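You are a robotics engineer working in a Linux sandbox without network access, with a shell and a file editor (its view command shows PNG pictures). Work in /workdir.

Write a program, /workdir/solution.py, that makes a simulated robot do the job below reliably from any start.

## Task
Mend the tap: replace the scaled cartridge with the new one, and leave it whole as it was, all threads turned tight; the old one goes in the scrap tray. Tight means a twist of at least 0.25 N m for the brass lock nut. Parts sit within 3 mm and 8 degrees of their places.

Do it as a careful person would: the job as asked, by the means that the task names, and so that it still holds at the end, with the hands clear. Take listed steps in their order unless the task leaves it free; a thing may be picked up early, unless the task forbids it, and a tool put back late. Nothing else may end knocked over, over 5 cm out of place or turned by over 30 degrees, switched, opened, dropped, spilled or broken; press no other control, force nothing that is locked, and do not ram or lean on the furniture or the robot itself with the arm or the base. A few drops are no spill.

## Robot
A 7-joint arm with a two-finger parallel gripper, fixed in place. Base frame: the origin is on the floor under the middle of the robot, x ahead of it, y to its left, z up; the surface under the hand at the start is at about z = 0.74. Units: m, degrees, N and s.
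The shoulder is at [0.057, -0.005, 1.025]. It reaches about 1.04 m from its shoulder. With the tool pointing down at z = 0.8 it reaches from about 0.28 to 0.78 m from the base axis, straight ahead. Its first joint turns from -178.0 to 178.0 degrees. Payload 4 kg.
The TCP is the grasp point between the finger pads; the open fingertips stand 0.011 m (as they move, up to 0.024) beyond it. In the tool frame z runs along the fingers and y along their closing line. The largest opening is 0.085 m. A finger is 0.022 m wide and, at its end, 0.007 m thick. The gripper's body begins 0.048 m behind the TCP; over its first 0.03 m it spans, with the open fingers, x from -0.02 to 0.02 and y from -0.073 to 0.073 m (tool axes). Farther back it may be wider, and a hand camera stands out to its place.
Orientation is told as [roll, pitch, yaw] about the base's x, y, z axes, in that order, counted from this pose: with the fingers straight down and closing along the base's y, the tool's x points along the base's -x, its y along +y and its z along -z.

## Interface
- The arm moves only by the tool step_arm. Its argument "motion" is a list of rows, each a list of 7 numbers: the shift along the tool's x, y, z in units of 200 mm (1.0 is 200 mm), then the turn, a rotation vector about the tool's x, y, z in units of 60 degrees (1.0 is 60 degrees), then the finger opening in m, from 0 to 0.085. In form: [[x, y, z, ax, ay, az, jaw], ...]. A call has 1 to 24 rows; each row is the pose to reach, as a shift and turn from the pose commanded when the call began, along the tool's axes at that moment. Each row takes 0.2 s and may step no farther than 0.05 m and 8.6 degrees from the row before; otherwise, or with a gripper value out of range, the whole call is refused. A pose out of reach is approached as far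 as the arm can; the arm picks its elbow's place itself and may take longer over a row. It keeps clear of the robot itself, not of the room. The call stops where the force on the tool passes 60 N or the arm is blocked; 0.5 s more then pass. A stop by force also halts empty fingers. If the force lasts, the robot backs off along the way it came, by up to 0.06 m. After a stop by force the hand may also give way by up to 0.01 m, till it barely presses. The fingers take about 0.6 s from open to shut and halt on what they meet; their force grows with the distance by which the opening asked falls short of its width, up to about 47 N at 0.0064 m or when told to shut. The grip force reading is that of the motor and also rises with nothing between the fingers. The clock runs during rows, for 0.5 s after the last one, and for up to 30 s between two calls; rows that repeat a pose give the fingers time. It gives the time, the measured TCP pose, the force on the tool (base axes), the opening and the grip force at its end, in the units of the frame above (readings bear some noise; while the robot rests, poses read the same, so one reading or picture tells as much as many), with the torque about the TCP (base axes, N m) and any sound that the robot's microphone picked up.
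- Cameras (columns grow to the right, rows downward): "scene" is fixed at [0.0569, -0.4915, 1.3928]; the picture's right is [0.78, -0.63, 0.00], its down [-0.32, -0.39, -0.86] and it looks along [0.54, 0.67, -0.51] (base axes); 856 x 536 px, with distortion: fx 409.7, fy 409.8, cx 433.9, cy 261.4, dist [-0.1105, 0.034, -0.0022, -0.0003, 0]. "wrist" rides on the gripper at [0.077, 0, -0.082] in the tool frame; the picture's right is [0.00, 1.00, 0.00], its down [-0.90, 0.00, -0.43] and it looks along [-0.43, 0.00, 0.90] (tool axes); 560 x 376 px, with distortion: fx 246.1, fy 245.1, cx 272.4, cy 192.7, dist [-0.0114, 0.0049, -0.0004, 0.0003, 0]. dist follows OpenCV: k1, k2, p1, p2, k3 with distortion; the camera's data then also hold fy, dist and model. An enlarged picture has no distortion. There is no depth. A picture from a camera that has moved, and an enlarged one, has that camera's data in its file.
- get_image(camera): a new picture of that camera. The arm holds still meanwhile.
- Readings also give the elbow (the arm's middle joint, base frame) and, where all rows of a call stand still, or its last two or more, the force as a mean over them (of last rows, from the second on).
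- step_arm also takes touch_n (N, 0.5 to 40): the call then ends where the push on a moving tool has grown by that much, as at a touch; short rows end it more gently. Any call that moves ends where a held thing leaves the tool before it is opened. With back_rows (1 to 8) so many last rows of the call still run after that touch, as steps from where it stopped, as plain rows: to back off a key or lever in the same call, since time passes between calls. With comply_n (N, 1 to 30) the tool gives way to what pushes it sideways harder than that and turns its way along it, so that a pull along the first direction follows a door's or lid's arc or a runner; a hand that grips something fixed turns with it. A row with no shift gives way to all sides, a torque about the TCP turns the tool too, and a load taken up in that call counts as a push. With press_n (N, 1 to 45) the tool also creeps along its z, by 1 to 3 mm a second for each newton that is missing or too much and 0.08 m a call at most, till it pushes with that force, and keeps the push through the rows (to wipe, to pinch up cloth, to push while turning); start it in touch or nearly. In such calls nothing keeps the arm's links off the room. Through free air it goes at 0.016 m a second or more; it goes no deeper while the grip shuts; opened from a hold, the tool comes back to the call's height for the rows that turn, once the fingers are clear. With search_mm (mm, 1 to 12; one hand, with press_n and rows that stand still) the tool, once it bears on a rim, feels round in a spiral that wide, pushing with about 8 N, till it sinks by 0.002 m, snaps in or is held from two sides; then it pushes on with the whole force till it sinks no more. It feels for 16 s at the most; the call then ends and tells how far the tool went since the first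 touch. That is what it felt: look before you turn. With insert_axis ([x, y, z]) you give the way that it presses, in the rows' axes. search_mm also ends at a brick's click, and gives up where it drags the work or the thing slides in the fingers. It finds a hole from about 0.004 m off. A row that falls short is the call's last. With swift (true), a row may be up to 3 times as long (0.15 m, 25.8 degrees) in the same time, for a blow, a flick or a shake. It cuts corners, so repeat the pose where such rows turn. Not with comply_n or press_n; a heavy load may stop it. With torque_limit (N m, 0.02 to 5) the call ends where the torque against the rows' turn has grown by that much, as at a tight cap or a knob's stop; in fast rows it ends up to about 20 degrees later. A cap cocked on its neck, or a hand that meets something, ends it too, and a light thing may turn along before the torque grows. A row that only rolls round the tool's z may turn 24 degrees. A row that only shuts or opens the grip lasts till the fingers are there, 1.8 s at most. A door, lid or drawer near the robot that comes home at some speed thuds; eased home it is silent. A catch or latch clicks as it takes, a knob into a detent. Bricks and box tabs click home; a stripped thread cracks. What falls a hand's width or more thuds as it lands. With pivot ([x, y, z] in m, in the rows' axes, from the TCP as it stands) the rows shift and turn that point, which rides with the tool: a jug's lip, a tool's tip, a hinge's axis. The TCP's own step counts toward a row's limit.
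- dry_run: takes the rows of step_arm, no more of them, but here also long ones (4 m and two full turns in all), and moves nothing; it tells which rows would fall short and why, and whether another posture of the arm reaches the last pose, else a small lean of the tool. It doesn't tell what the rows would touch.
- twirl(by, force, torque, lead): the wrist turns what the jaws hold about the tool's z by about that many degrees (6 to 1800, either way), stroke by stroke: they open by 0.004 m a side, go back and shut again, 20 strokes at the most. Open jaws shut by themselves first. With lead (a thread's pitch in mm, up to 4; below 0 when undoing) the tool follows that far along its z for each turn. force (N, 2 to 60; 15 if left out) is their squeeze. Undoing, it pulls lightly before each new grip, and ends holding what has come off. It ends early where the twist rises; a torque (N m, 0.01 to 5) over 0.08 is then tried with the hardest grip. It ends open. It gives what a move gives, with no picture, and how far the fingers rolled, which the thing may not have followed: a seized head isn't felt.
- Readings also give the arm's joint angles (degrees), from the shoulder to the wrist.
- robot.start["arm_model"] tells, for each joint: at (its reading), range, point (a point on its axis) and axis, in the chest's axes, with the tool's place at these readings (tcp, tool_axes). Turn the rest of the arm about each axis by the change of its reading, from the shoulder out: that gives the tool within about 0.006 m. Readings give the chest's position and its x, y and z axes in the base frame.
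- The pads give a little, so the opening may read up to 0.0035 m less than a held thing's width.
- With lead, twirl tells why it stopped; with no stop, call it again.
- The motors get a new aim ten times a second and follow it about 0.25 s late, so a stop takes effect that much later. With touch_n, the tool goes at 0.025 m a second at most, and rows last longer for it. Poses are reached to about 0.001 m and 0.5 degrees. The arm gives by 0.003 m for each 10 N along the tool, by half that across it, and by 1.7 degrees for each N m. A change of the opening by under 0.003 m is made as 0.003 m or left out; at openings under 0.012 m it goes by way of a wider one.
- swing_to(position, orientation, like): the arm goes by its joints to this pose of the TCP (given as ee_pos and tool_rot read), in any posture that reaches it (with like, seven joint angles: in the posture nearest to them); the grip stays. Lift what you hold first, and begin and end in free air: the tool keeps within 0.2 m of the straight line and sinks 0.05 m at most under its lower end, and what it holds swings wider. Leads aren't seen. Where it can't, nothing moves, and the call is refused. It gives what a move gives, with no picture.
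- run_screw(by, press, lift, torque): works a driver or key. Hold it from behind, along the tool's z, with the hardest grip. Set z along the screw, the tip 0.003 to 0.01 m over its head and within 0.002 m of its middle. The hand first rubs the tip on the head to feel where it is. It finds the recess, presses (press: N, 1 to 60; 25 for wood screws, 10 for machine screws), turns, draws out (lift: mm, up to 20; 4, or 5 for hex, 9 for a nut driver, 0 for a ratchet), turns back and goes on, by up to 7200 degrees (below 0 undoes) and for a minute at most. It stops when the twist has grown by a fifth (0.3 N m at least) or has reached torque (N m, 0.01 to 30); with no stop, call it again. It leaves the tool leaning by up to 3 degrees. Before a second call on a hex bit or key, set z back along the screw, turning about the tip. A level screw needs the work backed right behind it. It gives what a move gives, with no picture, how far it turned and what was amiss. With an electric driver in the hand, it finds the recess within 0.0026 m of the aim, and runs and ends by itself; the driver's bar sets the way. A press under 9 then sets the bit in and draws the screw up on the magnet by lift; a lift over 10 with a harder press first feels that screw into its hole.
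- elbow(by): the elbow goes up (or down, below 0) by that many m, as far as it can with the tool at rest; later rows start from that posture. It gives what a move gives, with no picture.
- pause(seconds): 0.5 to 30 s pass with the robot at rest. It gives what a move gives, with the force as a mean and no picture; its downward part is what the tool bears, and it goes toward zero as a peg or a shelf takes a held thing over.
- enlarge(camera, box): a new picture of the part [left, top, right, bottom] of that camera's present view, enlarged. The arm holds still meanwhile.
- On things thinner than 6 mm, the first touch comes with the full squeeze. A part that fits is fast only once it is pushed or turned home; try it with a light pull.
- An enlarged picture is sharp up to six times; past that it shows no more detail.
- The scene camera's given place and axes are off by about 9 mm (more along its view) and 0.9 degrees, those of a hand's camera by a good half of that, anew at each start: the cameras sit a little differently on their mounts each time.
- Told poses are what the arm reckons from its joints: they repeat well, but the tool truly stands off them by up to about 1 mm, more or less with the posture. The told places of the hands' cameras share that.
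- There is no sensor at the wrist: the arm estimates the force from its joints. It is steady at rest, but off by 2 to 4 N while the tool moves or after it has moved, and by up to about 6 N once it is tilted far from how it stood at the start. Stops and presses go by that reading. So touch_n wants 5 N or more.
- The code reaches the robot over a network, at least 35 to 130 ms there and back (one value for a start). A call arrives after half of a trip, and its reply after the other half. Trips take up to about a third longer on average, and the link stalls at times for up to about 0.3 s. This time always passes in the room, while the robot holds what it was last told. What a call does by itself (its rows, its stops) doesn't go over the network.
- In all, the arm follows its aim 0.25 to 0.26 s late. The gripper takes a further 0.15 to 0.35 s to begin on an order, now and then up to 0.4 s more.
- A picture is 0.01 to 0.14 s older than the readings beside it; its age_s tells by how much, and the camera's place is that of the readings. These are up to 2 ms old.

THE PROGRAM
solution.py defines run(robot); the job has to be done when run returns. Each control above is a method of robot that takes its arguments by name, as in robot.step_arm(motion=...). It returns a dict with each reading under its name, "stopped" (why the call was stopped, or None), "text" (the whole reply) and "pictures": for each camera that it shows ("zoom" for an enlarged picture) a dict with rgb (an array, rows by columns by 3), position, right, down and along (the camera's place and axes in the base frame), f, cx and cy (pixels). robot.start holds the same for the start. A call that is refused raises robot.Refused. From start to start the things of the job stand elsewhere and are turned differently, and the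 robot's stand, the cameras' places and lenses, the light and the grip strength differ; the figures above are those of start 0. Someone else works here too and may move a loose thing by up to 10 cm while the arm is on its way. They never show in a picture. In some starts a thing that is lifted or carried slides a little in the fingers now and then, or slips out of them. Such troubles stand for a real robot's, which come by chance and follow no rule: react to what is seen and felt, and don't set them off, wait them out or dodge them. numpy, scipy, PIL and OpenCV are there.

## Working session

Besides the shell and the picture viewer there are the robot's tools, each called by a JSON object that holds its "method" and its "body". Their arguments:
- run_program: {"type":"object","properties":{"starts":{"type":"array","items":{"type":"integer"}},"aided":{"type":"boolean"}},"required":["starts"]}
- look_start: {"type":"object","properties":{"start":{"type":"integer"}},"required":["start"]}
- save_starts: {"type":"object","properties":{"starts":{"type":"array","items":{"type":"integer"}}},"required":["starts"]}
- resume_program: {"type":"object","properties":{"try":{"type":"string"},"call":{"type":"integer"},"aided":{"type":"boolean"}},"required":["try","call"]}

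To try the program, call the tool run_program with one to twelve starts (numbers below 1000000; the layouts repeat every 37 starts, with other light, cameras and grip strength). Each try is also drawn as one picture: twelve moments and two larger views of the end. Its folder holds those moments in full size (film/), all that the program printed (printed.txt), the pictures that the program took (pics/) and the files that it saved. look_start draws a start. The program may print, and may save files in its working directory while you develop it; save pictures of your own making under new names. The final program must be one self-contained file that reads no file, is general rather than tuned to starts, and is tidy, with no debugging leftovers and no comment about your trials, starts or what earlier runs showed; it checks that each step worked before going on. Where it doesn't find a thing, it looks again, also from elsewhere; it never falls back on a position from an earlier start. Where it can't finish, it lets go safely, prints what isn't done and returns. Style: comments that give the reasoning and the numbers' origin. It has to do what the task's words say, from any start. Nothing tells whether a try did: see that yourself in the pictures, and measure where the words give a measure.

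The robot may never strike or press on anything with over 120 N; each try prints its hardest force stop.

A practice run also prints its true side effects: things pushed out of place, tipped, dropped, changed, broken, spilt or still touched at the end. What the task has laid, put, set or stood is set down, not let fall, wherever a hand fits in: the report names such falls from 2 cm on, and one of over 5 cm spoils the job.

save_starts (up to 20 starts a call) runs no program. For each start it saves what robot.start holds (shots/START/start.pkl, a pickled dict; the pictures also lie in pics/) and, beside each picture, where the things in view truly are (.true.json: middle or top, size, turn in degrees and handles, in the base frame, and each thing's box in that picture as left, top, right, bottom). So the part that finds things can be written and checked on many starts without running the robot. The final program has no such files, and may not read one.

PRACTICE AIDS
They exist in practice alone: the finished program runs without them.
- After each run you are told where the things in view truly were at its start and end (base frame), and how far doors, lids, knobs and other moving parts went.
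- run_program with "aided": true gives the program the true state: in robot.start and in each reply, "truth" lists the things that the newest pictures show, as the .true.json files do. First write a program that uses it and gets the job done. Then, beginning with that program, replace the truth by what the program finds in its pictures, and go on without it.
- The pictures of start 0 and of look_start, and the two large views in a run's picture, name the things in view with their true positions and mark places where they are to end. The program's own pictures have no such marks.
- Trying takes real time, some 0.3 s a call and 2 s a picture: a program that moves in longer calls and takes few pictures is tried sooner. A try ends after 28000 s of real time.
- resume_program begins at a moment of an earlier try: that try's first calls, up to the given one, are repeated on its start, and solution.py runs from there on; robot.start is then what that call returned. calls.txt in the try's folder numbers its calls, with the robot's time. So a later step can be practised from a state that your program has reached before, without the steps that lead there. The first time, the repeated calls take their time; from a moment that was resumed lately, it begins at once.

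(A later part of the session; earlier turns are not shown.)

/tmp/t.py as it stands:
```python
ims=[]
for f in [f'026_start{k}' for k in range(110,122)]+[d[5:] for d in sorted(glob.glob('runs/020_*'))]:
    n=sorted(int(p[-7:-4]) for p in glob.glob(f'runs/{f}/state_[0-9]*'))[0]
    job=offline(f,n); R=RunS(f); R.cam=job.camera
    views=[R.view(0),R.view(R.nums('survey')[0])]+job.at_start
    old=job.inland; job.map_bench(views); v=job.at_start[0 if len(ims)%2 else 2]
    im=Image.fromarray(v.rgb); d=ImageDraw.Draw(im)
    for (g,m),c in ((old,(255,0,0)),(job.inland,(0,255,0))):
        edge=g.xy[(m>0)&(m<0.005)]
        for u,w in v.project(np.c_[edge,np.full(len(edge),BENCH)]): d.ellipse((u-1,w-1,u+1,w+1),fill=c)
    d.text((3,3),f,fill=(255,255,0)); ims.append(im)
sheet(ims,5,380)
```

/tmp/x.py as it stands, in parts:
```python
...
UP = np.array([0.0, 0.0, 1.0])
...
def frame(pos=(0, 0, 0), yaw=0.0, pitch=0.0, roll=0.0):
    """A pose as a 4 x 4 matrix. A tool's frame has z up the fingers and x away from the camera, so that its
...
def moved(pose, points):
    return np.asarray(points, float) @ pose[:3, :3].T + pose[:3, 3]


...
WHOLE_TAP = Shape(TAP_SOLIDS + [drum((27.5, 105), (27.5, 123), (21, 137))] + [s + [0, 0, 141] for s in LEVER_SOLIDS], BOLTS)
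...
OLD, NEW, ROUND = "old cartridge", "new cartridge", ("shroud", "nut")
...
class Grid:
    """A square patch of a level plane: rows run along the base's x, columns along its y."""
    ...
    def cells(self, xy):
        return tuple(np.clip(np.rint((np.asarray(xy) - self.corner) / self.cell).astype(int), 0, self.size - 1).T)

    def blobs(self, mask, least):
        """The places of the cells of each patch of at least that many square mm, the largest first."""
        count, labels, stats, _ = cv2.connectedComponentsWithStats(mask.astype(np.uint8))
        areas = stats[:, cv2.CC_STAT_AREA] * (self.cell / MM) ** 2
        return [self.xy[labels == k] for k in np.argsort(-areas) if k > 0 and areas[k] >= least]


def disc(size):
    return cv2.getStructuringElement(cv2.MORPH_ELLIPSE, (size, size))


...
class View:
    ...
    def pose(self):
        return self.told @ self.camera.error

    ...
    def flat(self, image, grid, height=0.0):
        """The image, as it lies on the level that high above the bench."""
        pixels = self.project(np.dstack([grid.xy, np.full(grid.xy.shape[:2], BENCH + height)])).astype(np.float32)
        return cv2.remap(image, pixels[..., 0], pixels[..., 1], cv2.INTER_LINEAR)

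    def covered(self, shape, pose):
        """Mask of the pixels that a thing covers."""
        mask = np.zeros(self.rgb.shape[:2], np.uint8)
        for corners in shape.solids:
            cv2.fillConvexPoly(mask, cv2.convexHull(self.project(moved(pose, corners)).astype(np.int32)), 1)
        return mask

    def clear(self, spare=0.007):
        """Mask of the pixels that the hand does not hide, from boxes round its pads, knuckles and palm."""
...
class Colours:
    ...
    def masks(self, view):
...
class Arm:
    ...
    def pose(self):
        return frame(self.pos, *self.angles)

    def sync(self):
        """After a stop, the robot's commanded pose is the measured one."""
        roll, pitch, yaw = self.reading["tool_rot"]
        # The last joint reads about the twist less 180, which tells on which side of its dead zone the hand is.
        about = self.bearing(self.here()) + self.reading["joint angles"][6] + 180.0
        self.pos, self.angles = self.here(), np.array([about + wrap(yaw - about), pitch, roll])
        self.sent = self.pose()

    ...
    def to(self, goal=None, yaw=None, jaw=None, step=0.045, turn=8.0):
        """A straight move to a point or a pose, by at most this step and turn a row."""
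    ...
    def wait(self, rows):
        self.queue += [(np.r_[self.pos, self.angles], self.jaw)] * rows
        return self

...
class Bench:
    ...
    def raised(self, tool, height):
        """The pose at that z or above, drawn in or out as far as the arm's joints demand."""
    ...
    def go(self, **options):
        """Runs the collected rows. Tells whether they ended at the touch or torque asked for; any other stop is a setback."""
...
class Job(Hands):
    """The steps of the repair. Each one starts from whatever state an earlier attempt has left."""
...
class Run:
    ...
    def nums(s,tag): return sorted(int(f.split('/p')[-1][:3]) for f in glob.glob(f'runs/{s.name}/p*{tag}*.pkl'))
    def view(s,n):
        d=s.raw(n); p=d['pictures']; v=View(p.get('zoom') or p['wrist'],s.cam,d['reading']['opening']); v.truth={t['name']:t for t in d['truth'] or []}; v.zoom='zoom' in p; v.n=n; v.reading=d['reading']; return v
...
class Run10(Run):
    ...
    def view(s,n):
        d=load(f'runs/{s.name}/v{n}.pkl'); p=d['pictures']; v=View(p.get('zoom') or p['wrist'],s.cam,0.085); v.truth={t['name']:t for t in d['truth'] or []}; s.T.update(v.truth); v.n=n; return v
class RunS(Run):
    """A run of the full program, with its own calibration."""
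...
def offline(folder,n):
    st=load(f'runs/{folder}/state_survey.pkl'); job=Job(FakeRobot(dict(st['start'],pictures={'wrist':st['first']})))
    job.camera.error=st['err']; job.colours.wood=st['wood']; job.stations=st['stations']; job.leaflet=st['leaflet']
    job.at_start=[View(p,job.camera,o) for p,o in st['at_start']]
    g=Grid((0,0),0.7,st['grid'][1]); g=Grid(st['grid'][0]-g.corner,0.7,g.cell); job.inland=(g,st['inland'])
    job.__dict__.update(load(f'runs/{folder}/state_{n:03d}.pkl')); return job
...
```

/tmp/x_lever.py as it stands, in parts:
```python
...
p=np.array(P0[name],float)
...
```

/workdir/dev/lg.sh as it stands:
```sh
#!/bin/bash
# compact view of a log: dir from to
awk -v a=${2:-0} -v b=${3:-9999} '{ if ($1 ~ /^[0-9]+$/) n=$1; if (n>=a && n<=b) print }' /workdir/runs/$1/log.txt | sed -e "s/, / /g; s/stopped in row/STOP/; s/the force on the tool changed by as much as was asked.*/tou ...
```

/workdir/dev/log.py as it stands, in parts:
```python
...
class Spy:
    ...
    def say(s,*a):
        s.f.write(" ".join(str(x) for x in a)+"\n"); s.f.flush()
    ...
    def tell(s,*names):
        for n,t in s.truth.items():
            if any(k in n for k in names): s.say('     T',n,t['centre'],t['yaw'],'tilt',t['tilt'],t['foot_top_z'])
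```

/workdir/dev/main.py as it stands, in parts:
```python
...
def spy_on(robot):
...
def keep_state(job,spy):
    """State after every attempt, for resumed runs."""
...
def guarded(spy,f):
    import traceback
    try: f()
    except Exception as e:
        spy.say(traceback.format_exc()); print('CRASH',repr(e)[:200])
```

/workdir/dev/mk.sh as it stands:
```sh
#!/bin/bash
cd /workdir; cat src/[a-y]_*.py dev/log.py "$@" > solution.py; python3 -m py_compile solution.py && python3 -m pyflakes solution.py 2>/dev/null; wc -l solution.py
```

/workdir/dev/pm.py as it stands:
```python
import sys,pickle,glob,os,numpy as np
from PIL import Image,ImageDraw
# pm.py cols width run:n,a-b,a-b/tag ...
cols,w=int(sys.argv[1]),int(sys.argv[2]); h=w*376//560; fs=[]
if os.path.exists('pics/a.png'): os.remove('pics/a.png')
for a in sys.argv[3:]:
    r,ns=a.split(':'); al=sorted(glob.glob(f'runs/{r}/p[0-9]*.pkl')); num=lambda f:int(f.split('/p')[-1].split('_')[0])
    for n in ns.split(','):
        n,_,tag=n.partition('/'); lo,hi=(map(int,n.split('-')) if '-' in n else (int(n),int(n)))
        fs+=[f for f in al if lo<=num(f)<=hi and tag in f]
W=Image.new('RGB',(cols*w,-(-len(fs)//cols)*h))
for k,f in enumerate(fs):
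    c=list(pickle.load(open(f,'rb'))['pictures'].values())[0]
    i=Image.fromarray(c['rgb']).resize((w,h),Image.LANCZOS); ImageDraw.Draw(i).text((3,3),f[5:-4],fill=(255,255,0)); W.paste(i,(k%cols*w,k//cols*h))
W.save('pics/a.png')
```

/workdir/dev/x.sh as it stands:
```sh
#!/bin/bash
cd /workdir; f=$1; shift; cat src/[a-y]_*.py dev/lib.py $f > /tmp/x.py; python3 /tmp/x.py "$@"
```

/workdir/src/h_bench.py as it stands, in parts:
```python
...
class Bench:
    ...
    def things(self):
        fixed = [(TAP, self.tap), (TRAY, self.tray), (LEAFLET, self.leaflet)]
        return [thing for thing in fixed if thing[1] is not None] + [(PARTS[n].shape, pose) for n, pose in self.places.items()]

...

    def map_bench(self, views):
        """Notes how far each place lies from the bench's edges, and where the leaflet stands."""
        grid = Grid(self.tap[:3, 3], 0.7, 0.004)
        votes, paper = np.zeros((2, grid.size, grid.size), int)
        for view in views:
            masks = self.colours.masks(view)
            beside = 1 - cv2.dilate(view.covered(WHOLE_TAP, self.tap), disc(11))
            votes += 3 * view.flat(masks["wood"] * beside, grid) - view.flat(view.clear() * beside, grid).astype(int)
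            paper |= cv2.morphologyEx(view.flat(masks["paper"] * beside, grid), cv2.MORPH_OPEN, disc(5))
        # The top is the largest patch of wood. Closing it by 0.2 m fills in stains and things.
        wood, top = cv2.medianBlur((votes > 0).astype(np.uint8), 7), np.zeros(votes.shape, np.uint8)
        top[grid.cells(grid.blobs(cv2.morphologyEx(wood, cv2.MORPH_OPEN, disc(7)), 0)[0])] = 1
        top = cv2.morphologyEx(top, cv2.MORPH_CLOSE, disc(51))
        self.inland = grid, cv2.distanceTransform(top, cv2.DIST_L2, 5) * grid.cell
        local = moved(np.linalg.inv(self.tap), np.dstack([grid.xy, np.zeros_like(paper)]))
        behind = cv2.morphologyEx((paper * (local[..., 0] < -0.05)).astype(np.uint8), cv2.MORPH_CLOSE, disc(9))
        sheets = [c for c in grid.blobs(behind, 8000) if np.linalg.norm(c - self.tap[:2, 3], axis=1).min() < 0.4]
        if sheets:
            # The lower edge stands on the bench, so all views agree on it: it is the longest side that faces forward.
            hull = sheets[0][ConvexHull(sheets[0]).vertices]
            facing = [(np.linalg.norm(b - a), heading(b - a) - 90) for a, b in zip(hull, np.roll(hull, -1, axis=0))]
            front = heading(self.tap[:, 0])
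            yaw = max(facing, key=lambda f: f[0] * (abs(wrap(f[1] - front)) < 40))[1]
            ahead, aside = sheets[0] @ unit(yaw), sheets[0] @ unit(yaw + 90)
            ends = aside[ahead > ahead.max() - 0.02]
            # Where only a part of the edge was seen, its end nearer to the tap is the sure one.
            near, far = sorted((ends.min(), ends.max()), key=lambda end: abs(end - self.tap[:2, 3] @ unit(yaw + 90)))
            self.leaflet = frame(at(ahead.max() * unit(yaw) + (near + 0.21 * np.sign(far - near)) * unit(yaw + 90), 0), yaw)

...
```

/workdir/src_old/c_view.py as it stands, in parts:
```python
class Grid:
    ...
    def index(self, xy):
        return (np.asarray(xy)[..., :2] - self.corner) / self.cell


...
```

View /workdir/pics/a.png

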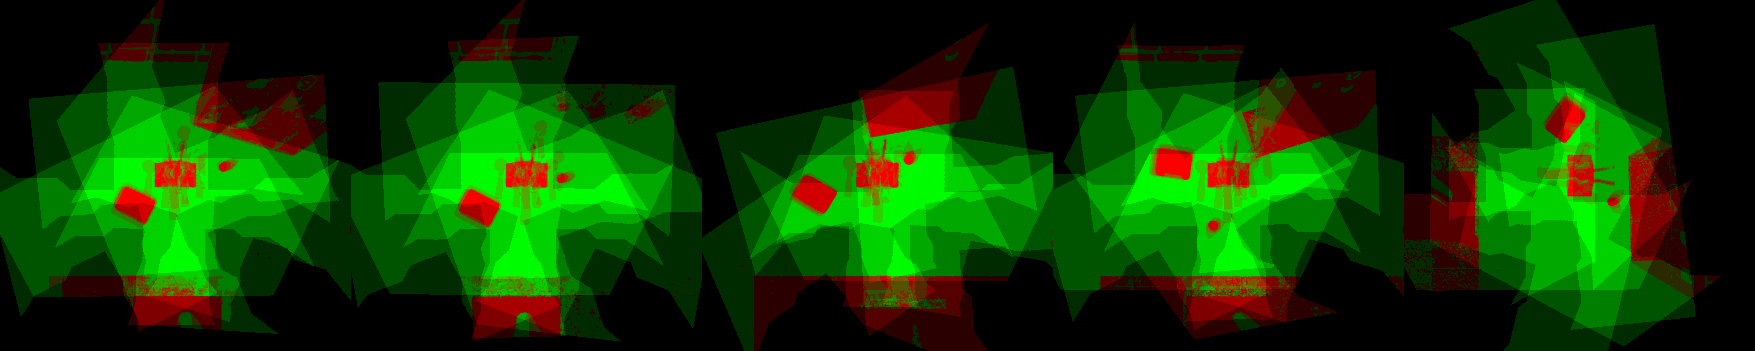

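```bash
cd /workdir; cat > /tmp/t2.py <<'EOF'
for f in [f'026_start{k}' for k in range(110,122)]+[d[5:] for d in sorted(glob.glob('runs/020_*'))]:
    n=sorted(int(p[-7:-4]) for p in glob.glob(f'runs/{f}/state_[0-9]*'))[0]
    job=offline(f,n); R=RunS(f); R.cam=job.camera
    views=[R.view(0),R.view(R.nums('survey')[0])]+job.at_start
    g=Grid(job.tap[:3,3],0.7,0.004); w=sum(v.flat(job.colours.masks(v)['wood'],g).astype(float) for v in views); s=sum(v.flat(v.clear(),g).astype(float) for v in views)
    a=(np.clip(moved(np.linalg.inv(job.tap),np.dstack([g.xy,0*w]))[...,0],0,0.7)/0.02).astype(int).ravel()
    print(f[-3:],' '.join('%3d'%(100*x) for x in (np.bincount(a,w.ravel())/(np.bincount(a,s.ravel())+1))[10:32]))
print('   ',' '.join('%3d'%(2*k) for k in range(10,32)))
EOF
dev/x.sh /tmp/t2.py
```

```text
110  99  99  99  99  99  99  99  99  99  99  60  39  23  20  23  23  22  18  23  18   7   0
111  99  99  99  99  99  99  99  99  99  99  45  37  50  63  31  22  22  22  17   6   5   0
112  99  99  99  99  99  99  99  99  99  99  35  30  29  30  11  12  12  11  16  21  22  26
113  99  99  99  99  99  99  99  99  99  99  50  33   3   1   0   6   8  12  14  16   7   1
114  99  99  99  99  99  99  99  99  99  99  75  71  65  58  23  14  15  22  30  33  63  88
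115  99  99  99  99  99  99  99  99  99  98  32  15  15  16  16  14  18  17  18  15  15  16
116  99  99  99  99  99  99  99  99  99  98  30  13  12  11  15  21  33  37  32  22  24  19
117  99  99  99  99  99  99  99  99  99  99  44  20   2   1   0   2   5   5   7  11   9   7
118  99  99  99  99  99  99  99  99  99  98  32   6   0   0   1   8   8   8   8  10  10  13
119  94  98  99  99  99  99  99  99  99  98  40  33  43  44  12   5   6   6  12  19  22   0
120  98  99  99  99  99  99  99  99  99  99  88  86  86  86  34  19  17  21  30  29  33  39
121  99  99  99  99  99  99  99  99  99  99  40  22   4   3   3   6   6   8   8   5   0   0
t13  99  99  99  99  99  99  99  99  99  99  85  68  33  25  25  33  38  35  23  23  17   0
rt4  99  99  99  99  99  99  99  99  99  99  56  17  16  17  14  17  18  20  29  36  38  38
t48  99  99  99  99  99  99  99  99  99  99  26  25  27  31  36  41  28  11  12  13  15  17
t57  99  99  99  99  99  99  99  99  99  99  33  26  34  38  14   9   9  14  18  25  24  16
rt6  99  99  99  99  99  99  99  99  99  99  36   6   2   1   1   6   6   8   7   7   9  11
t69  97  99  99  99  99  99  99  99  99  99  34  17  16  26  27  35  34  14  22  28  24  21
     20  22  24  26  28  30  32  34  36  38  40  42  44  46  48  50  52  54  56  58  60  62
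```

```bash
cd /workdir; python3 - <<'EOF'
p='/workdir/src/h_bench.py'; a=open(p).read()
i=a.index('    def map_bench('); k=a.index('        sheets = [c for')
a=a[:i]+'''    def map_bench(self, views):
        """Notes how far each place lies from the bench's edges, and where the leaflet stands."""
        grid = Grid(self.tap[:3, 3], 0.7, 0.004)
        forward = (grid.xy - self.tap[:2, 3]) @ self.tap[:2, 0]
        seen, wood, paper, top = np.zeros((4, grid.size, grid.size), np.uint8)
        for view in views:
            masks = self.colours.masks(view)
            beside = 1 - cv2.dilate(view.covered(WHOLE_TAP, self.tap), disc(11))
            seen += view.flat(view.clear() * beside, grid)
            wood += view.flat(masks["wood"] * beside, grid)
            paper |= cv2.morphologyEx(view.flat(masks["paper"] * beside, grid), cv2.MORPH_OPEN, disc(5))
        # The top is the largest patch of wood. Closing it by 0.2 m fills in stains and things.
        likely = cv2.morphologyEx(cv2.medianBlur((3 * wood > seen).astype(np.uint8), 7), cv2.MORPH_OPEN, disc(7))
        top[grid.cells(grid.blobs(likely, 0)[0])] = 1
        top = cv2.morphologyEx(top, cv2.MORPH_CLOSE, disc(51))
        # In warm light much of the floor passes for wood, but only the top has whole 10 mm strips of it.
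        strips = (np.maximum(forward, 0) / 0.01).astype(int)
        whole = np.bincount(strips.ravel(), wood.ravel()) > 0.95 * np.maximum(np.bincount(strips.ravel(), seen.ravel()), 400)
        top[strips > np.flatnonzero(whole).max(initial=30)] = 0
        self.inland = grid, cv2.distanceTransform(top, cv2.DIST_L2, 5) * grid.cell
        behind = cv2.morphologyEx(paper * (forward < -0.05), cv2.MORPH_CLOSE, disc(9))
'''+a[k:]
open(p,'w').write(a)
EOF
sed -i 's/old=job.inland; job.map_bench(views);/old=job.inland; lf=job.leaflet; job.map_bench(views); print(f,np.abs(lf-job.leaflet).max().round(4) if lf is not None else job.leaflet,end="; ");/' /tmp/t.py; dev/x.sh /tmp/t.py
```

```text
026_start110 0.0; 026_start111 0.0; 026_start112 0.0; 026_start113 0.0; 026_start114 0.0; 026_start115 0.0; 026_start116 0.0; 026_start117 0.0; 026_start118 0.0; 026_start119 0.0; 026_start120 0.0; 026_start121 0.0; 020_start13 0.0; 020_start4 0.0; 020_start48 0.0; 020_start57 0.0; 020_start6 0.0; 020_start69 0.0; 
```

View /workdir/pics/a.png

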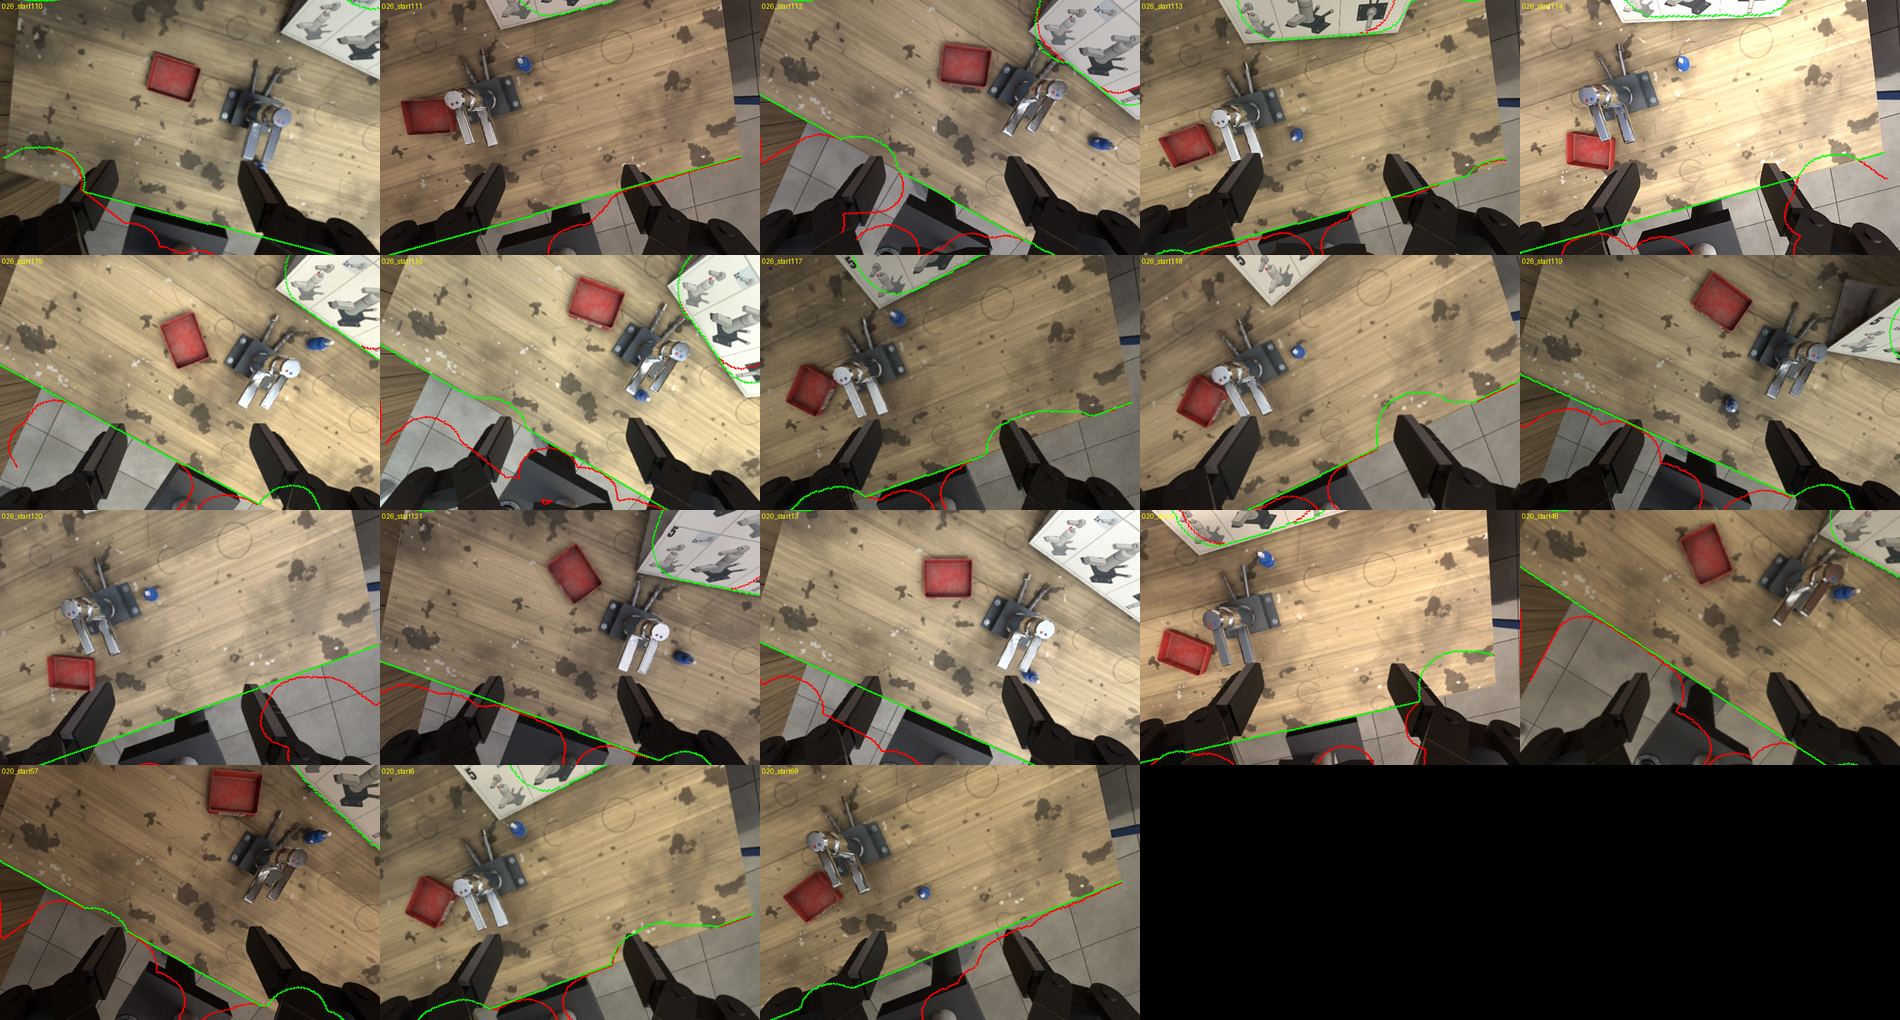

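```bash
cd /workdir; cat > dev/e_tap.py <<'EOF'
def run(robot):
    spy=spy_on(robot); job=Job(spy); keep_state(job,spy)
    rng=np.random.default_rng(int(abs(spy.start['ee_pos'][0]*1e5)+abs(spy.start['ee_pos'][1]*1e7))+SEED)
    plan={k:rng.random()<p for k,p in ODDS.items()}; arm=job.arm; phase=['']
    att=job.attempt
    def attempt(step,*n): phase[0]=step.__name__; return att(step,*n)
    job.attempt=attempt
    regard=job.regard
    def regard_():
        regard(); key=(job.held,'on' if phase[0]=='put_on' else 'off')
        if plan.get(key) and sys._getframe(1).f_code.co_name in('lift_clear','bring'):
            plan[key]=False; off=np.r_[rng.normal(0,0.005,2),0.003]; tilt=np.clip(rng.normal(0,7,2),-12,12)*[1,job.held!='lever']
            arm.to(arm.pos+0.004*UP).to(arm.pose()@frame(off,0,tilt[1]*1.0,tilt[0])).wait(1); arm.run()
            arm.to(jaw=job.handle.span+0.02).wait(3); arm.run(); print('MONKEY drops',*key,np.round(off*1e3),np.round(tilt))
            arm.sync(); arm.to(job.raised(arm.pose(),arm.pos[2]+0.05),step=0.02); arm.run(); arm.to(jaw=0.0).wait(1); job.go()
    job.regard=regard_
    find=job.find
    def find_(name):
        v=find(name); spy.say('   found',name,bool(v)); spy.tell({OLD:'scaled'}.get(name,name)); return v
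    job.find=find_
    guarded(spy,job.mend)
SEED=0
ODDS={('lever','off'):0.6,('shroud','off'):0.5,('nut','off'):0.4,(OLD,'off'):0.7,(NEW,'on'):0.5,('nut','on'):0.3,('shroud','on'):0.3,('lever','on'):0.4}
EOF
dev/mk.sh dev/main.py dev/e_tap.py
```

```text
1761 solution.py
```

{"method": "run_program", "body": {"starts": [122,123,124,125,126,127,128,129,130,131], "aided": true}}

```text
start 122: the program ran to its end; ended at 174 s after 100 calls; force stops 0; side effects: none; picture: runs/029_start122/film.png
truly, at the start (base frame, m): chrome dome shroud middle [0.7, 0.15, 0.861], turned -90.0 degrees; chrome mixer lever middle [0.663, 0.15, 0.897], turned -90.0 degrees
truly, at the end (base frame, m): new cartridge middle [0.761, 0.028, 0.775], turned 131.0 degrees; chrome dome shroud middle [0.7, 0.15, 0.861], turned -90.0 degrees; chrome mixer lever middle [0.663, 0.15, 0.897], turned -90.0 degrees; mixer tap leaflet middle [0.978, -0.011, 0.873], turned -80.0 degrees
[19] Setback: stopped in row 5: the arm was blocked; the commanded pose is now the measured one.
[30] Setback: stopped in row 5: the arm was blocked; the commanded pose is now the measured one.
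[41] Setback: stopped in row 5: the arm was blocked; the commanded pose is now the measured one.
[52] Setback: stopped in row 5: the arm was blocked; the commanded pose is now the measured one.
[63] Setback: stopped in row 5: the arm was blocked; the commanded pose is now the measured one.
[74] Setback: stopped in row 5: the arm was blocked; the commanded pose is now the measured one.
[85] Setback: stopped in row 5: the arm was blocked; the commanded pose is now the measured one.
[96] Setback: stopped in row 5: the arm was blocked; the commanded pose is now the measured one.
[100] Not done: take the lever off; take the shroud off; take the nut off; put the old cartridge in the tray; put the new cartridge on; put the nut on; put the shroud on; put the lever on; check the tap.

start 123: the program ran to its end; ended at 590 s after 345 calls; force stops 0; side effects: none; picture: runs/029_start123/film.png
truly, at the start (base frame, m): new cartridge middle [0.484, 0.082, 0.775], turned -18.0 degrees; chrome dome shroud middle [0.6, 0.0, 0.861], turned -90.0 degrees; chrome mixer lever middle [0.563, 0.0, 0.897], turned -90.0 degrees; scrap tray top [0.478, 0.202, 0.744], turned -76.0 degrees
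truly, at the end (base frame, m): chrome dome shroud middle [0.6, 0.0, 0.861], turned -170.0 degrees; chrome mixer lever middle [0.563, 0.001, 0.897], turned -92.0 degrees; scaled cartridge middle [0.476, 0.198, 0.761], turned 86.0 degrees; scrap tray top [0.477, 0.202, 0.744], turned -76.0 degrees; scrap tray middle [0.477, 0.202, 0.755], turned -76.0 degrees
[20] MONKEY drops lever off [-9. -4.  3.] [5. 0.]
[22] Setback: the lever slipped out of the fingers.
[69] MONKEY drops nut off [-4. -3.  3.] [-9. -4.]
[71] Setback: the nut slipped out of the fingers.
[110] MONKEY drops old cartridge off [-5.  2.  3.] [7. 5.]
[112] Setback: the old cartridge slipped out of the fingers.
[138] Setback: the fingers didn't find the old cartridge.
[255] MONKEY drops shroud on [-4.  4.  3.] [ 2. -2.]
[257] Setback: the shroud slipped out of the fingers.
[345] The tap is mended, and the old cartridge is in the tray.

start 124: the program ran to its end; ended at 786 s after 416 calls; force stops 0; side effects: none; picture: runs/029_start124/film.png
truly, at the start (base frame, m): new cartridge middle [0.486, -0.066, 0.775], turned 116.0 degrees; chrome dome shroud middle [0.6, 0.05, 0.861], turned -90.0 degrees; chrome mixer lever middle [0.563, 0.05, 0.897], turned -90.0 degrees; scrap tray top [0.623, 0.278, 0.744], turned -63.0 degrees
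truly, at the end (base frame, m): new cartridge middle [0.598, 0.05, 0.86], turned -90.0 degrees; brass lock nut middle [0.6, 0.05, 0.856], turned 112.0 degrees; chrome dome shroud middle [0.6, 0.05, 0.861], turned -87.0 degrees; chrome mixer lever middle [0.504, 0.143, 0.753], turned -173.0 degrees; scaled cartridge middle [0.628, 0.277, 0.779], turned 69.0 degrees; scrap tray top [0.623, 0.278, 0.744], turned -63.0 degrees; scrap tray middle [0.623, 0.278, 0.755], turned -63.0 degrees; mixer tap leaflet middle [0.882, -0.094, 0.873], turned -96.0 degrees
[19] MONKEY drops lever off [ 3. -2.  3.] [-7.  0.]
[21] Setback: the lever slipped out of the fingers.
[79] MONKEY drops old cartridge off [3. 3. 3.] [-4. 10.]
[81] Setback: the old cartridge slipped out of the fingers.
[106] Setback: the fingers didn't find the old cartridge.
[132] Setback: the old cartridge is no longer where it was.
[173] Setback: the fingers didn't find the old cartridge.
[198] Setback: the old cartridge is no longer where it was.
[225] Setback: the fingers didn't find the old cartridge.
[345] Setback: the fingers didn't find the lever.
[356] Setback: the fingers didn't find the lever.
[366] Setback: the fingers didn't find the lever.
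[376] Setback: the fingers didn't find the lever.
[383] Setback: the lever is no longer where it was.
[393] Setback: the fingers didn't find the lever.
[403] Setback: the fingers didn't find the lever.
[413] Setback: the fingers didn't find the lever.
[416] Not done: put the lever on; check the tap.

start 125: the program ran to its end; ended at 680 s after 368 calls; force stops 0; side effects: tap worn was dropped, not set down; picture: runs/029_start125/film.png
truly, at the start (base frame, m): new cartridge middle [0.402, -0.125, 0.775], turned -165.0 degrees; chrome dome shroud middle [0.6, 0.0, 0.861], turned -90.0 degrees; chrome mixer lever middle [0.563, 0.0, 0.897], turned -90.0 degrees; scrap tray top [0.49, 0.198, 0.744], turned -69.0 degrees
truly, at the end (base frame, m): new cartridge middle [0.402, -0.125, 0.775], turned -165.0 degrees; brass lock nut middle [0.442, -0.247, 0.748], turned -69.0 degrees; chrome dome shroud middle [0.579, -0.198, 0.756], turned -121.0 degrees; chrome mixer lever middle [0.471, 0.176, 0.776], turned -176.0 degrees; scaled cartridge middle [0.625, 0.13, 0.757], turned -13.0 degrees; scrap tray top [0.49, 0.198, 0.744], turned -69.0 degrees; scrap tray middle [0.49, 0.198, 0.755], turned -69.0 degrees
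[15] Setback: the tap is nowhere to be seen.
[33] Setback: the tap doesn't look as it should.
[46] Setback: out of reach.
[62] Setback: out of reach.
[78] Setback: out of reach.
[93] Setback: out of reach.
[119] MONKEY drops lever off [ 2. -6.  3.] [-5. -0.]
[121] Setback: the lever slipped out of the fingers.
[147] MONKEY drops shroud off [12.  2.  3.] [-11.  -2.]
[149] Setback: the shroud slipped out of the fingers.
[208] MONKEY drops old cartridge off [-5. -5.  3.] [-6.  0.]
[210] Setback: the old cartridge slipped out of the fingers.
[237] Setback: the old cartridge is no longer where it was.
[253] Setback: the old cartridge is no longer where it was.
[269] Setback: the old cartridge is no longer where it was.
[285] Setback: the old cartridge is no longer where it was.
[313] Setback: the old cartridge is no longer where it was.
[329] Setback: the old cartridge is no longer where it was.
[345] Setback: the old cartridge is no longer where it was.
[368] Not done: put the old cartridge in the tray; put the new cartridge on; put the nut on; put the shroud on; put the lever on; check the tap.

start 126: the program ran to its end; ended at 584 s after 322 calls; force stops 0; side effects: none; picture: runs/029_start126/film.png
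truly, at the start (base frame, m): new cartridge middle [0.736, 0.196, 0.775], turned -93.0 degrees; chrome dome shroud middle [0.65, 0.05, 0.861], turned -90.0 degrees; chrome mixer lever middle [0.613, 0.05, 0.897], turned -90.0 degrees; scrap tray top [0.593, 0.289, 0.744], turned -116.0 degrees
truly, at the end (base frame, m): new cartridge middle [0.649, 0.051, 0.86], turned -84.0 degrees; brass lock nut middle [0.65, 0.05, 0.856], turned 52.0 degrees; chrome dome shroud middle [0.65, 0.05, 0.861], turned -89.0 degrees; chrome mixer lever middle [0.604, 0.113, 0.787], turned -168.0 degrees; scaled cartridge middle [0.595, 0.292, 0.779], turned 25.0 degrees; scrap tray top [0.593, 0.289, 0.744], turned -116.0 degrees; scrap tray middle [0.593, 0.289, 0.755], turned -116.0 degrees; mixer tap leaflet middle [0.889, -0.158, 0.873], turned -90.0 degrees
[84] MONKEY drops new cartridge on [-9.  1.  3.] [1. 9.]
[86] Setback: the new cartridge slipped out of the fingers.
[141] MONKEY drops nut on [7. 5. 3.] [-8. -6.]
[143] Setback: the nut slipped out of the fingers.
[228] MONKEY drops lever on [3. 2. 3.] [-2.  0.]
[230] Setback: the lever slipped out of the fingers.
[253] Setback: the fingers didn't find the lever.
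[264] Setback: the fingers didn't find the lever.
[275] Setback: the fingers didn't find the lever.
[286] Setback: the fingers didn't find the lever.
[297] Setback: the fingers didn't find the lever.
[308] Setback: the fingers didn't find the lever.
[319] Setback: the fingers didn't find the lever.
[322] Not done: put the lever on; check the tap.

start 127: the program ran to its end; ended at 678 s after 392 calls; force stops 0; side effects: none; picture: runs/029_start127/film.png
truly, at the start (base frame, m): new cartridge middle [0.619, -0.143, 0.775], turned -142.0 degrees; chrome dome shroud middle [0.7, 0.1, 0.861], turned -90.0 degrees; chrome mixer lever middle [0.663, 0.1, 0.897], turned -90.0 degrees; scrap tray top [0.673, 0.304, 0.744], turned -55.0 degrees
truly, at the end (base frame, m): chrome dome shroud middle [0.7, 0.1, 0.861], turned -95.0 degrees; chrome mixer lever middle [0.663, 0.1, 0.897], turned -89.0 degrees; scaled cartridge middle [0.671, 0.303, 0.779], turned -69.0 degrees; scrap tray top [0.673, 0.304, 0.744], turned -55.0 degrees; scrap tray middle [0.673, 0.304, 0.755], turned -55.0 degrees; mixer tap leaflet middle [0.958, -0.113, 0.873], turned -94.0 degrees
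[20] MONKEY drops lever off [-8.  2.  3.] [3. 0.]
[22] Setback: the lever slipped out of the fingers.
[46] MONKEY drops shroud off [-6. -1.  3.] [-11. -11.]
[48] Setback: the shroud slipped out of the fingers.
[97] MONKEY drops nut off [-6. 13.  3.] [ 2. -2.]
[99] Setback: the nut slipped out of the fingers.
[120] Setback: the fingers didn't find the nut.
[142] Setback: the nut is no longer where it was.
[181] MONKEY drops old cartridge off [ 1. -5.  3.] [-0.  2.]
[183] Setback: the old cartridge slipped out of the fingers.
[255] MONKEY drops nut on [6. 4. 3.] [-5. -2.]
[257] Setback: the nut slipped out of the fingers.
[392] The tap is mended, and the old cartridge is in the tray.

start 128: the program ran to its end; ended at 722 s after 415 calls; force stops 0; side effects: none; picture: runs/029_start128/film.png
truly, at the start (base frame, m): new cartridge middle [0.436, 0.025, 0.775], turned -162.0 degrees; chrome dome shroud middle [0.6, 0.1, 0.861], turned -90.0 degrees; chrome mixer lever middle [0.563, 0.1, 0.897], turned -90.0 degrees; scrap tray top [0.576, 0.314, 0.744], turned -106.0 degrees
truly, at the end (base frame, m): new cartridge middle [0.599, 0.101, 0.86], turned -90.0 degrees; chrome dome shroud middle [0.6, 0.1, 0.861], turned -79.0 degrees; chrome mixer lever middle [0.498, 0.062, 0.755], turned -126.0 degrees; scaled cartridge middle [0.577, 0.315, 0.779], turned -164.0 degrees; scrap tray top [0.576, 0.314, 0.744], turned -106.0 degrees; scrap tray middle [0.576, 0.314, 0.755], turned -106.0 degrees; mixer tap leaflet middle [0.846, -0.124, 0.873], turned -89.0 degrees
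[19] MONKEY drops lever off [-4.  3.  3.] [5. 0.]
[21] Setback: the lever slipped out of the fingers.
[44] MONKEY drops shroud off [3. 5. 3.] [-11.   8.]
[46] Setback: the shroud slipped out of the fingers.
[92] MONKEY drops nut off [-1.  6.  3.] [-8. -2.]
[94] Setback: the nut slipped out of the fingers.
[132] MONKEY drops old cartridge off [8. 9. 3.] [-2.  6.]
[134] Setback: the old cartridge slipped out of the fingers.
[161] Setback: the fingers didn't find the old cartridge.
[183] Setback: the hand can't reach into the tray.
[209] Setback: the old cartridge slipped out of the fingers.
[258] MONKEY drops new cartridge on [-0. -2.  3.] [ 7. -7.]
[260] Setback: the new cartridge slipped out of the fingers.
[377] Setback: the hand had no room to take the lever.
[382] Setback: the hand had no room to take the lever.
[387] Setback: the hand had no room to take the lever.
[392] Setback: the hand had no room to take the lever.
[397] Setback: the hand had no room to take the lever.
[402] Setback: the hand had no room to take the lever.
[407] Setback: the hand had no room to take the lever.
[412] Setback: the hand had no room to take the lever.
[415] Not done: put the lever on; check the tap.

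start 129: the program ran to its end; ended at 619 s after 366 calls; force stops 0; side effects: none; picture: runs/029_start129/film.png
truly, at the start (base frame, m): new cartridge middle [0.395, -0.228, 0.775], turned 49.0 degrees; chrome dome shroud middle [0.6, -0.05, 0.861], turned -90.0 degrees; chrome mixer lever middle [0.563, -0.05, 0.897], turned -90.0 degrees; scrap tray top [0.658, 0.19, 0.744], turned -88.0 degrees
truly, at the end (base frame, m): chrome dome shroud middle [0.6, -0.05, 0.861], turned -90.0 degrees; chrome mixer lever middle [0.563, -0.05, 0.897], turned -90.0 degrees; scaled cartridge middle [0.66, 0.201, 0.763], turned 110.0 degrees; scrap tray top [0.661, 0.204, 0.744], turned -81.0 degrees; scrap tray middle [0.661, 0.204, 0.755], turned -81.0 degrees; mixer tap leaflet middle [0.839, -0.289, 0.873], turned -94.0 degrees
[19] MONKEY drops lever off [ 4. -5.  3.] [0. 0.]
[21] Setback: the lever slipped out of the fingers.
[68] MONKEY drops nut off [-3.  9.  3.] [-10.  10.]
[70] Setback: the nut slipped out of the fingers.
[108] MONKEY drops old cartridge off [-5. -1.  3.] [ 4. -0.]
[110] Setback: the old cartridge slipped out of the fingers.
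[163] MONKEY drops new cartridge on [-5. -7.  3.] [ 9. -4.]
[165] Setback: the new cartridge slipped out of the fingers.
[290] Setback: the lever slipped out of the fingers.
[311] Setback: the lever slipped out of the fingers.
[366] The tap is mended, and the old cartridge is in the tray.

start 130: the program ran to its end; ended at 413 s after 221 calls; force stops 0; side effects: none; picture: runs/029_start130/film.png
truly, at the start (base frame, m): new cartridge middle [0.683, -0.216, 0.775], turned 44.0 degrees; chrome dome shroud middle [0.7, 0.0, 0.861], turned -90.0 degrees; chrome mixer lever middle [0.663, 0.0, 0.897], turned -90.0 degrees; scrap tray top [0.694, 0.242, 0.744], turned -58.0 degrees
truly, at the end (base frame, m): chrome dome shroud middle [0.7, 0.0, 0.861], turned -82.0 degrees; chrome mixer lever middle [0.663, -0.001, 0.897], turned -89.0 degrees; scaled cartridge middle [0.695, 0.244, 0.779], turned 23.0 degrees; scrap tray top [0.694, 0.242, 0.744], turned -58.0 degrees; scrap tray middle [0.694, 0.242, 0.755], turned -58.0 degrees; mixer tap leaflet middle [0.988, -0.161, 0.873], turned -95.0 degrees
[20] MONKEY drops lever off [-1.  1.  3.] [ 1. -0.]
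[22] Setback: the lever slipped out of the fingers.
[47] MONKEY drops shroud off [ 1. -6.  3.] [  9. -12.]
[49] Setback: the shroud slipped out of the fingers.
[221] The tap is mended, and the old cartridge is in the tray.

start 131: the program ran to its end; ended at 561 s after 339 calls; force stops 0; side effects: none; picture: runs/029_start131/film.png
truly, at the start (base frame, m): new cartridge middle [0.773, 0.019, 0.775], turned -106.0 degrees; chrome dome shroud middle [0.65, 0.1, 0.861], turned -90.0 degrees; chrome mixer lever middle [0.613, 0.1, 0.897], turned -90.0 degrees; scrap tray top [0.752, 0.268, 0.744], turned -63.0 degrees
truly, at the end (base frame, m): new cartridge middle [0.942, 0.364, 0.757], turned -122.0 degrees; brass lock nut middle [0.605, -0.11, 0.748], turned -53.0 degrees; chrome dome shroud middle [0.489, -0.019, 0.756], turned -116.0 degrees; chrome mixer lever middle [0.511, 0.236, 0.756], turned -64.0 degrees; scaled cartridge middle [0.752, 0.276, 0.779], turned 8.0 degrees; scrap tray top [0.748, 0.28, 0.744], turned -69.0 degrees; scrap tray middle [0.748, 0.28, 0.755], turned -69.0 degrees; mixer tap leaflet middle [0.968, -0.011, 0.873], turned -97.0 degrees
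[34] MONKEY drops shroud off [-9.  6.  3.] [12.  1.]
[36] Setback: the shroud slipped out of the fingers.
[114] MONKEY drops new cartridge on [ 7. -3.  3.] [12.  1.]
[116] Setback: the new cartridge slipped out of the fingers.
[146] Setback: the hand had no room to take the new cartridge.
[175] Setback: the hand had no room to take the new cartridge.
[204] Setback: the hand had no room to take the new cartridge.
[234] Setback: the hand had no room to take the new cartridge.
[263] Setback: the hand had no room to take the new cartridge.
[292] Setback: the hand had no room to take the new cartridge.
[321] Setback: the hand had no room to take the new cartridge.
[339] Not done: put the new cartridge on; put the nut on; put the shroud on; put the lever on; check the tap.
```

```bash
cd /workdir; dev/lg.sh 029_start122 10 32 190; python3 dev/pm.py 4 400 029_start125:0-34
```

```text
10 hover t15.0 n7 [613.0 145.2 268.2] [-0.2 0 -178.4] F [-0.25 -0.12 -0.21] Tz -0.05 op 85.1 0 q7 -13  
   fit WHOLE_TAP 0.59 [699.4 150.6 0] [0 0 -180.0] 2022
   fit TRAY 0.47 [623.3 392.0 0] [0 0 60.7] 1899
   fit TRAY 0.41 [622.6 391.0 0] [0 0 60.3] 1751
   fit TRAY 0.46 [622.6 391.5 0] [0 0 58.9] 1744
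   fit TRAY 0.44 [623.1 392.4 0] [0 0 59.7] 2122
=== done survey True tap [699.4 150.6 0]
   leaflet ([884.5 -22.3 0] [0 0 -169.8]) cam [-0.5 4.9 0.6] [0 -0.2 0.7] new [0.75833083 0.02677292]
13 grip_on_tap t24.9 n4 [695.1 150.2 210.1] [-0.2 29.0 179.9] F [0.46 -0.51 1.01] Tz -0.01 op 60.4 0 q7 -22  
14 reach_down t27.3 n6 [694.8 150.5 167.3] [-0.2 29.0 179.9] F [0.7 -0.2 2.2] Tz 0.16 op 60.4 0 q7 -24 {'touch_n': 7} 
15 grip_on_tap t29.1 n2 [694.9 150.1 167.5] [-0.1 29.0 179.9] F [0.73 -0.06 2.08] Tz 0.15 op 42.2 45 q7 -24  
16 strain t30.9 n6 [695.0 150.1 167.5] [-0.1 28.7 179.9] F [6.51 1.79 -12.71] Tz 0.14 op 42.2 45 q7 -23  
17 strain t32.5 n5 [695.1 150.1 167.7] [0.1 27.8 180.0] F [9.96 3.27 -22.44] Tz 0.14 op 42.2 44 q7 -23  
18 strain t34.0 n5 [695.4 150.2 168.1] [0.4 27.1 -180.0] F [9.81 2.76 -22.25] Tz 0.13 op 42.2 44 q7 -23  
19 strain t36.1 n5 [695.5 150.3 168.3] [0.5 26.4 -179.9] F [10.95 3.51 -22.26] Tz 0.2 op 42.2 44 q7 -22  ['stops so far: 1' 'STOP 5: the arm was blocked; the commanded pose is now the measur
>>> Setback: STOP 5: the arm was blocked; the commanded pose is now the measured one.
20 recover t37.6 n2 [694.9 150.4 168.6] [0.5 26.4 -179.9] F [1.34 0.02 0.73] Tz 0.08 op 60.0 0 q7 -22  ['stops so far: 1']
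21 rise t38.8 n3 [694.9 149.9 218.7] [0.5 26.4 -180.0] F [-0.6 0.6 -0.5] Tz -0.12 op 60.0 0 q7 -21  ['stops so far: 1']
22 hover t40.9 n7 [680.3 23.8 139.5] [-0.1 -0.2 -177.8] F [0.21 0 -0.42] Tz -0.02 op 84.7 0 q7 0  ['stops so far: 1']
   fit CARTRIDGE 0.67 [758.9 26.6 0] [0 0 41.0] 312
   found new cartridge True
  T new cartridge [0.761 0.028 0.775] 131.0 tilt 0 [0.74 0.811]
24 grip_on_tap t43.9 n7 [693.7 150.4 210.4] [0 29.1 179.9] F [0.48 -0.77 1.84] Tz 0.06 op 60.0 0 q7 -22  ['stops so far: 1']
25 reach_down t46.4 n6 [693.5 149.7 168.0] [0 29.1 179.8] F [0.7 -1.0 1.7] Tz 0.14 op 60.0 0 q7 -24 {'touch_n': 7} ['stops so far: 1']
26 grip_on_tap t48.2 n2 [693.5 150.2 168.2] [0 29.1 179.8] F [0.61 -1.09 1.6] Tz 0.14 op 42.2 45 q7 -24  ['stops so far: 1']
27 strain t50.0 n6 [693.6 150.2 168.3] [0 28.8 179.9] F [8.49 0.31 -12.99] Tz 0.14 op 42.2 45 q7 -23  ['stops so far: 1']
28 strain t51.5 n5 [693.8 150.2 168.3] [0.2 27.9 179.9] F [11.49 2.29 -23.26] Tz 0.07 op 42.2 44 q7 -23  ['stops so far: 1']
29 strain t53.1 n5 [694.0 150.2 168.5] [0.3 27.1 180.0] F [10.18 3.03 -22.76] Tz 0.05 op 42.2 45 q7 -23  ['stops so far: 1']
30 strain t55.1 n5 [694.1 150.3 168.7] [0.5 26.4 180.0] F [10.77 2.79 -22.82] Tz 0.11 op 42.2 44 q7 -22  ['stops so far: 2' 'STOP 5: the arm was blocked; the commanded pose is now the measur
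>>> Setback: STOP 5: the arm was blocked; the commanded pose is now the measured one.
31 recover t56.5 n2 [692.9 150.2 169.4] [0.5 26.4 180.0] F [1.04 -0.79 -0.14] Tz 0.01 op 60.0 0 q7 -22  ['stops so far: 2']
32 rise t57.6 n3 [693.2 150.1 219.0] [0.5 26.4 180.0] F [0.5 0.2 -0.2] Tz -0.03 op 60.0 0 q7 -21  ['stops so far: 2']
```

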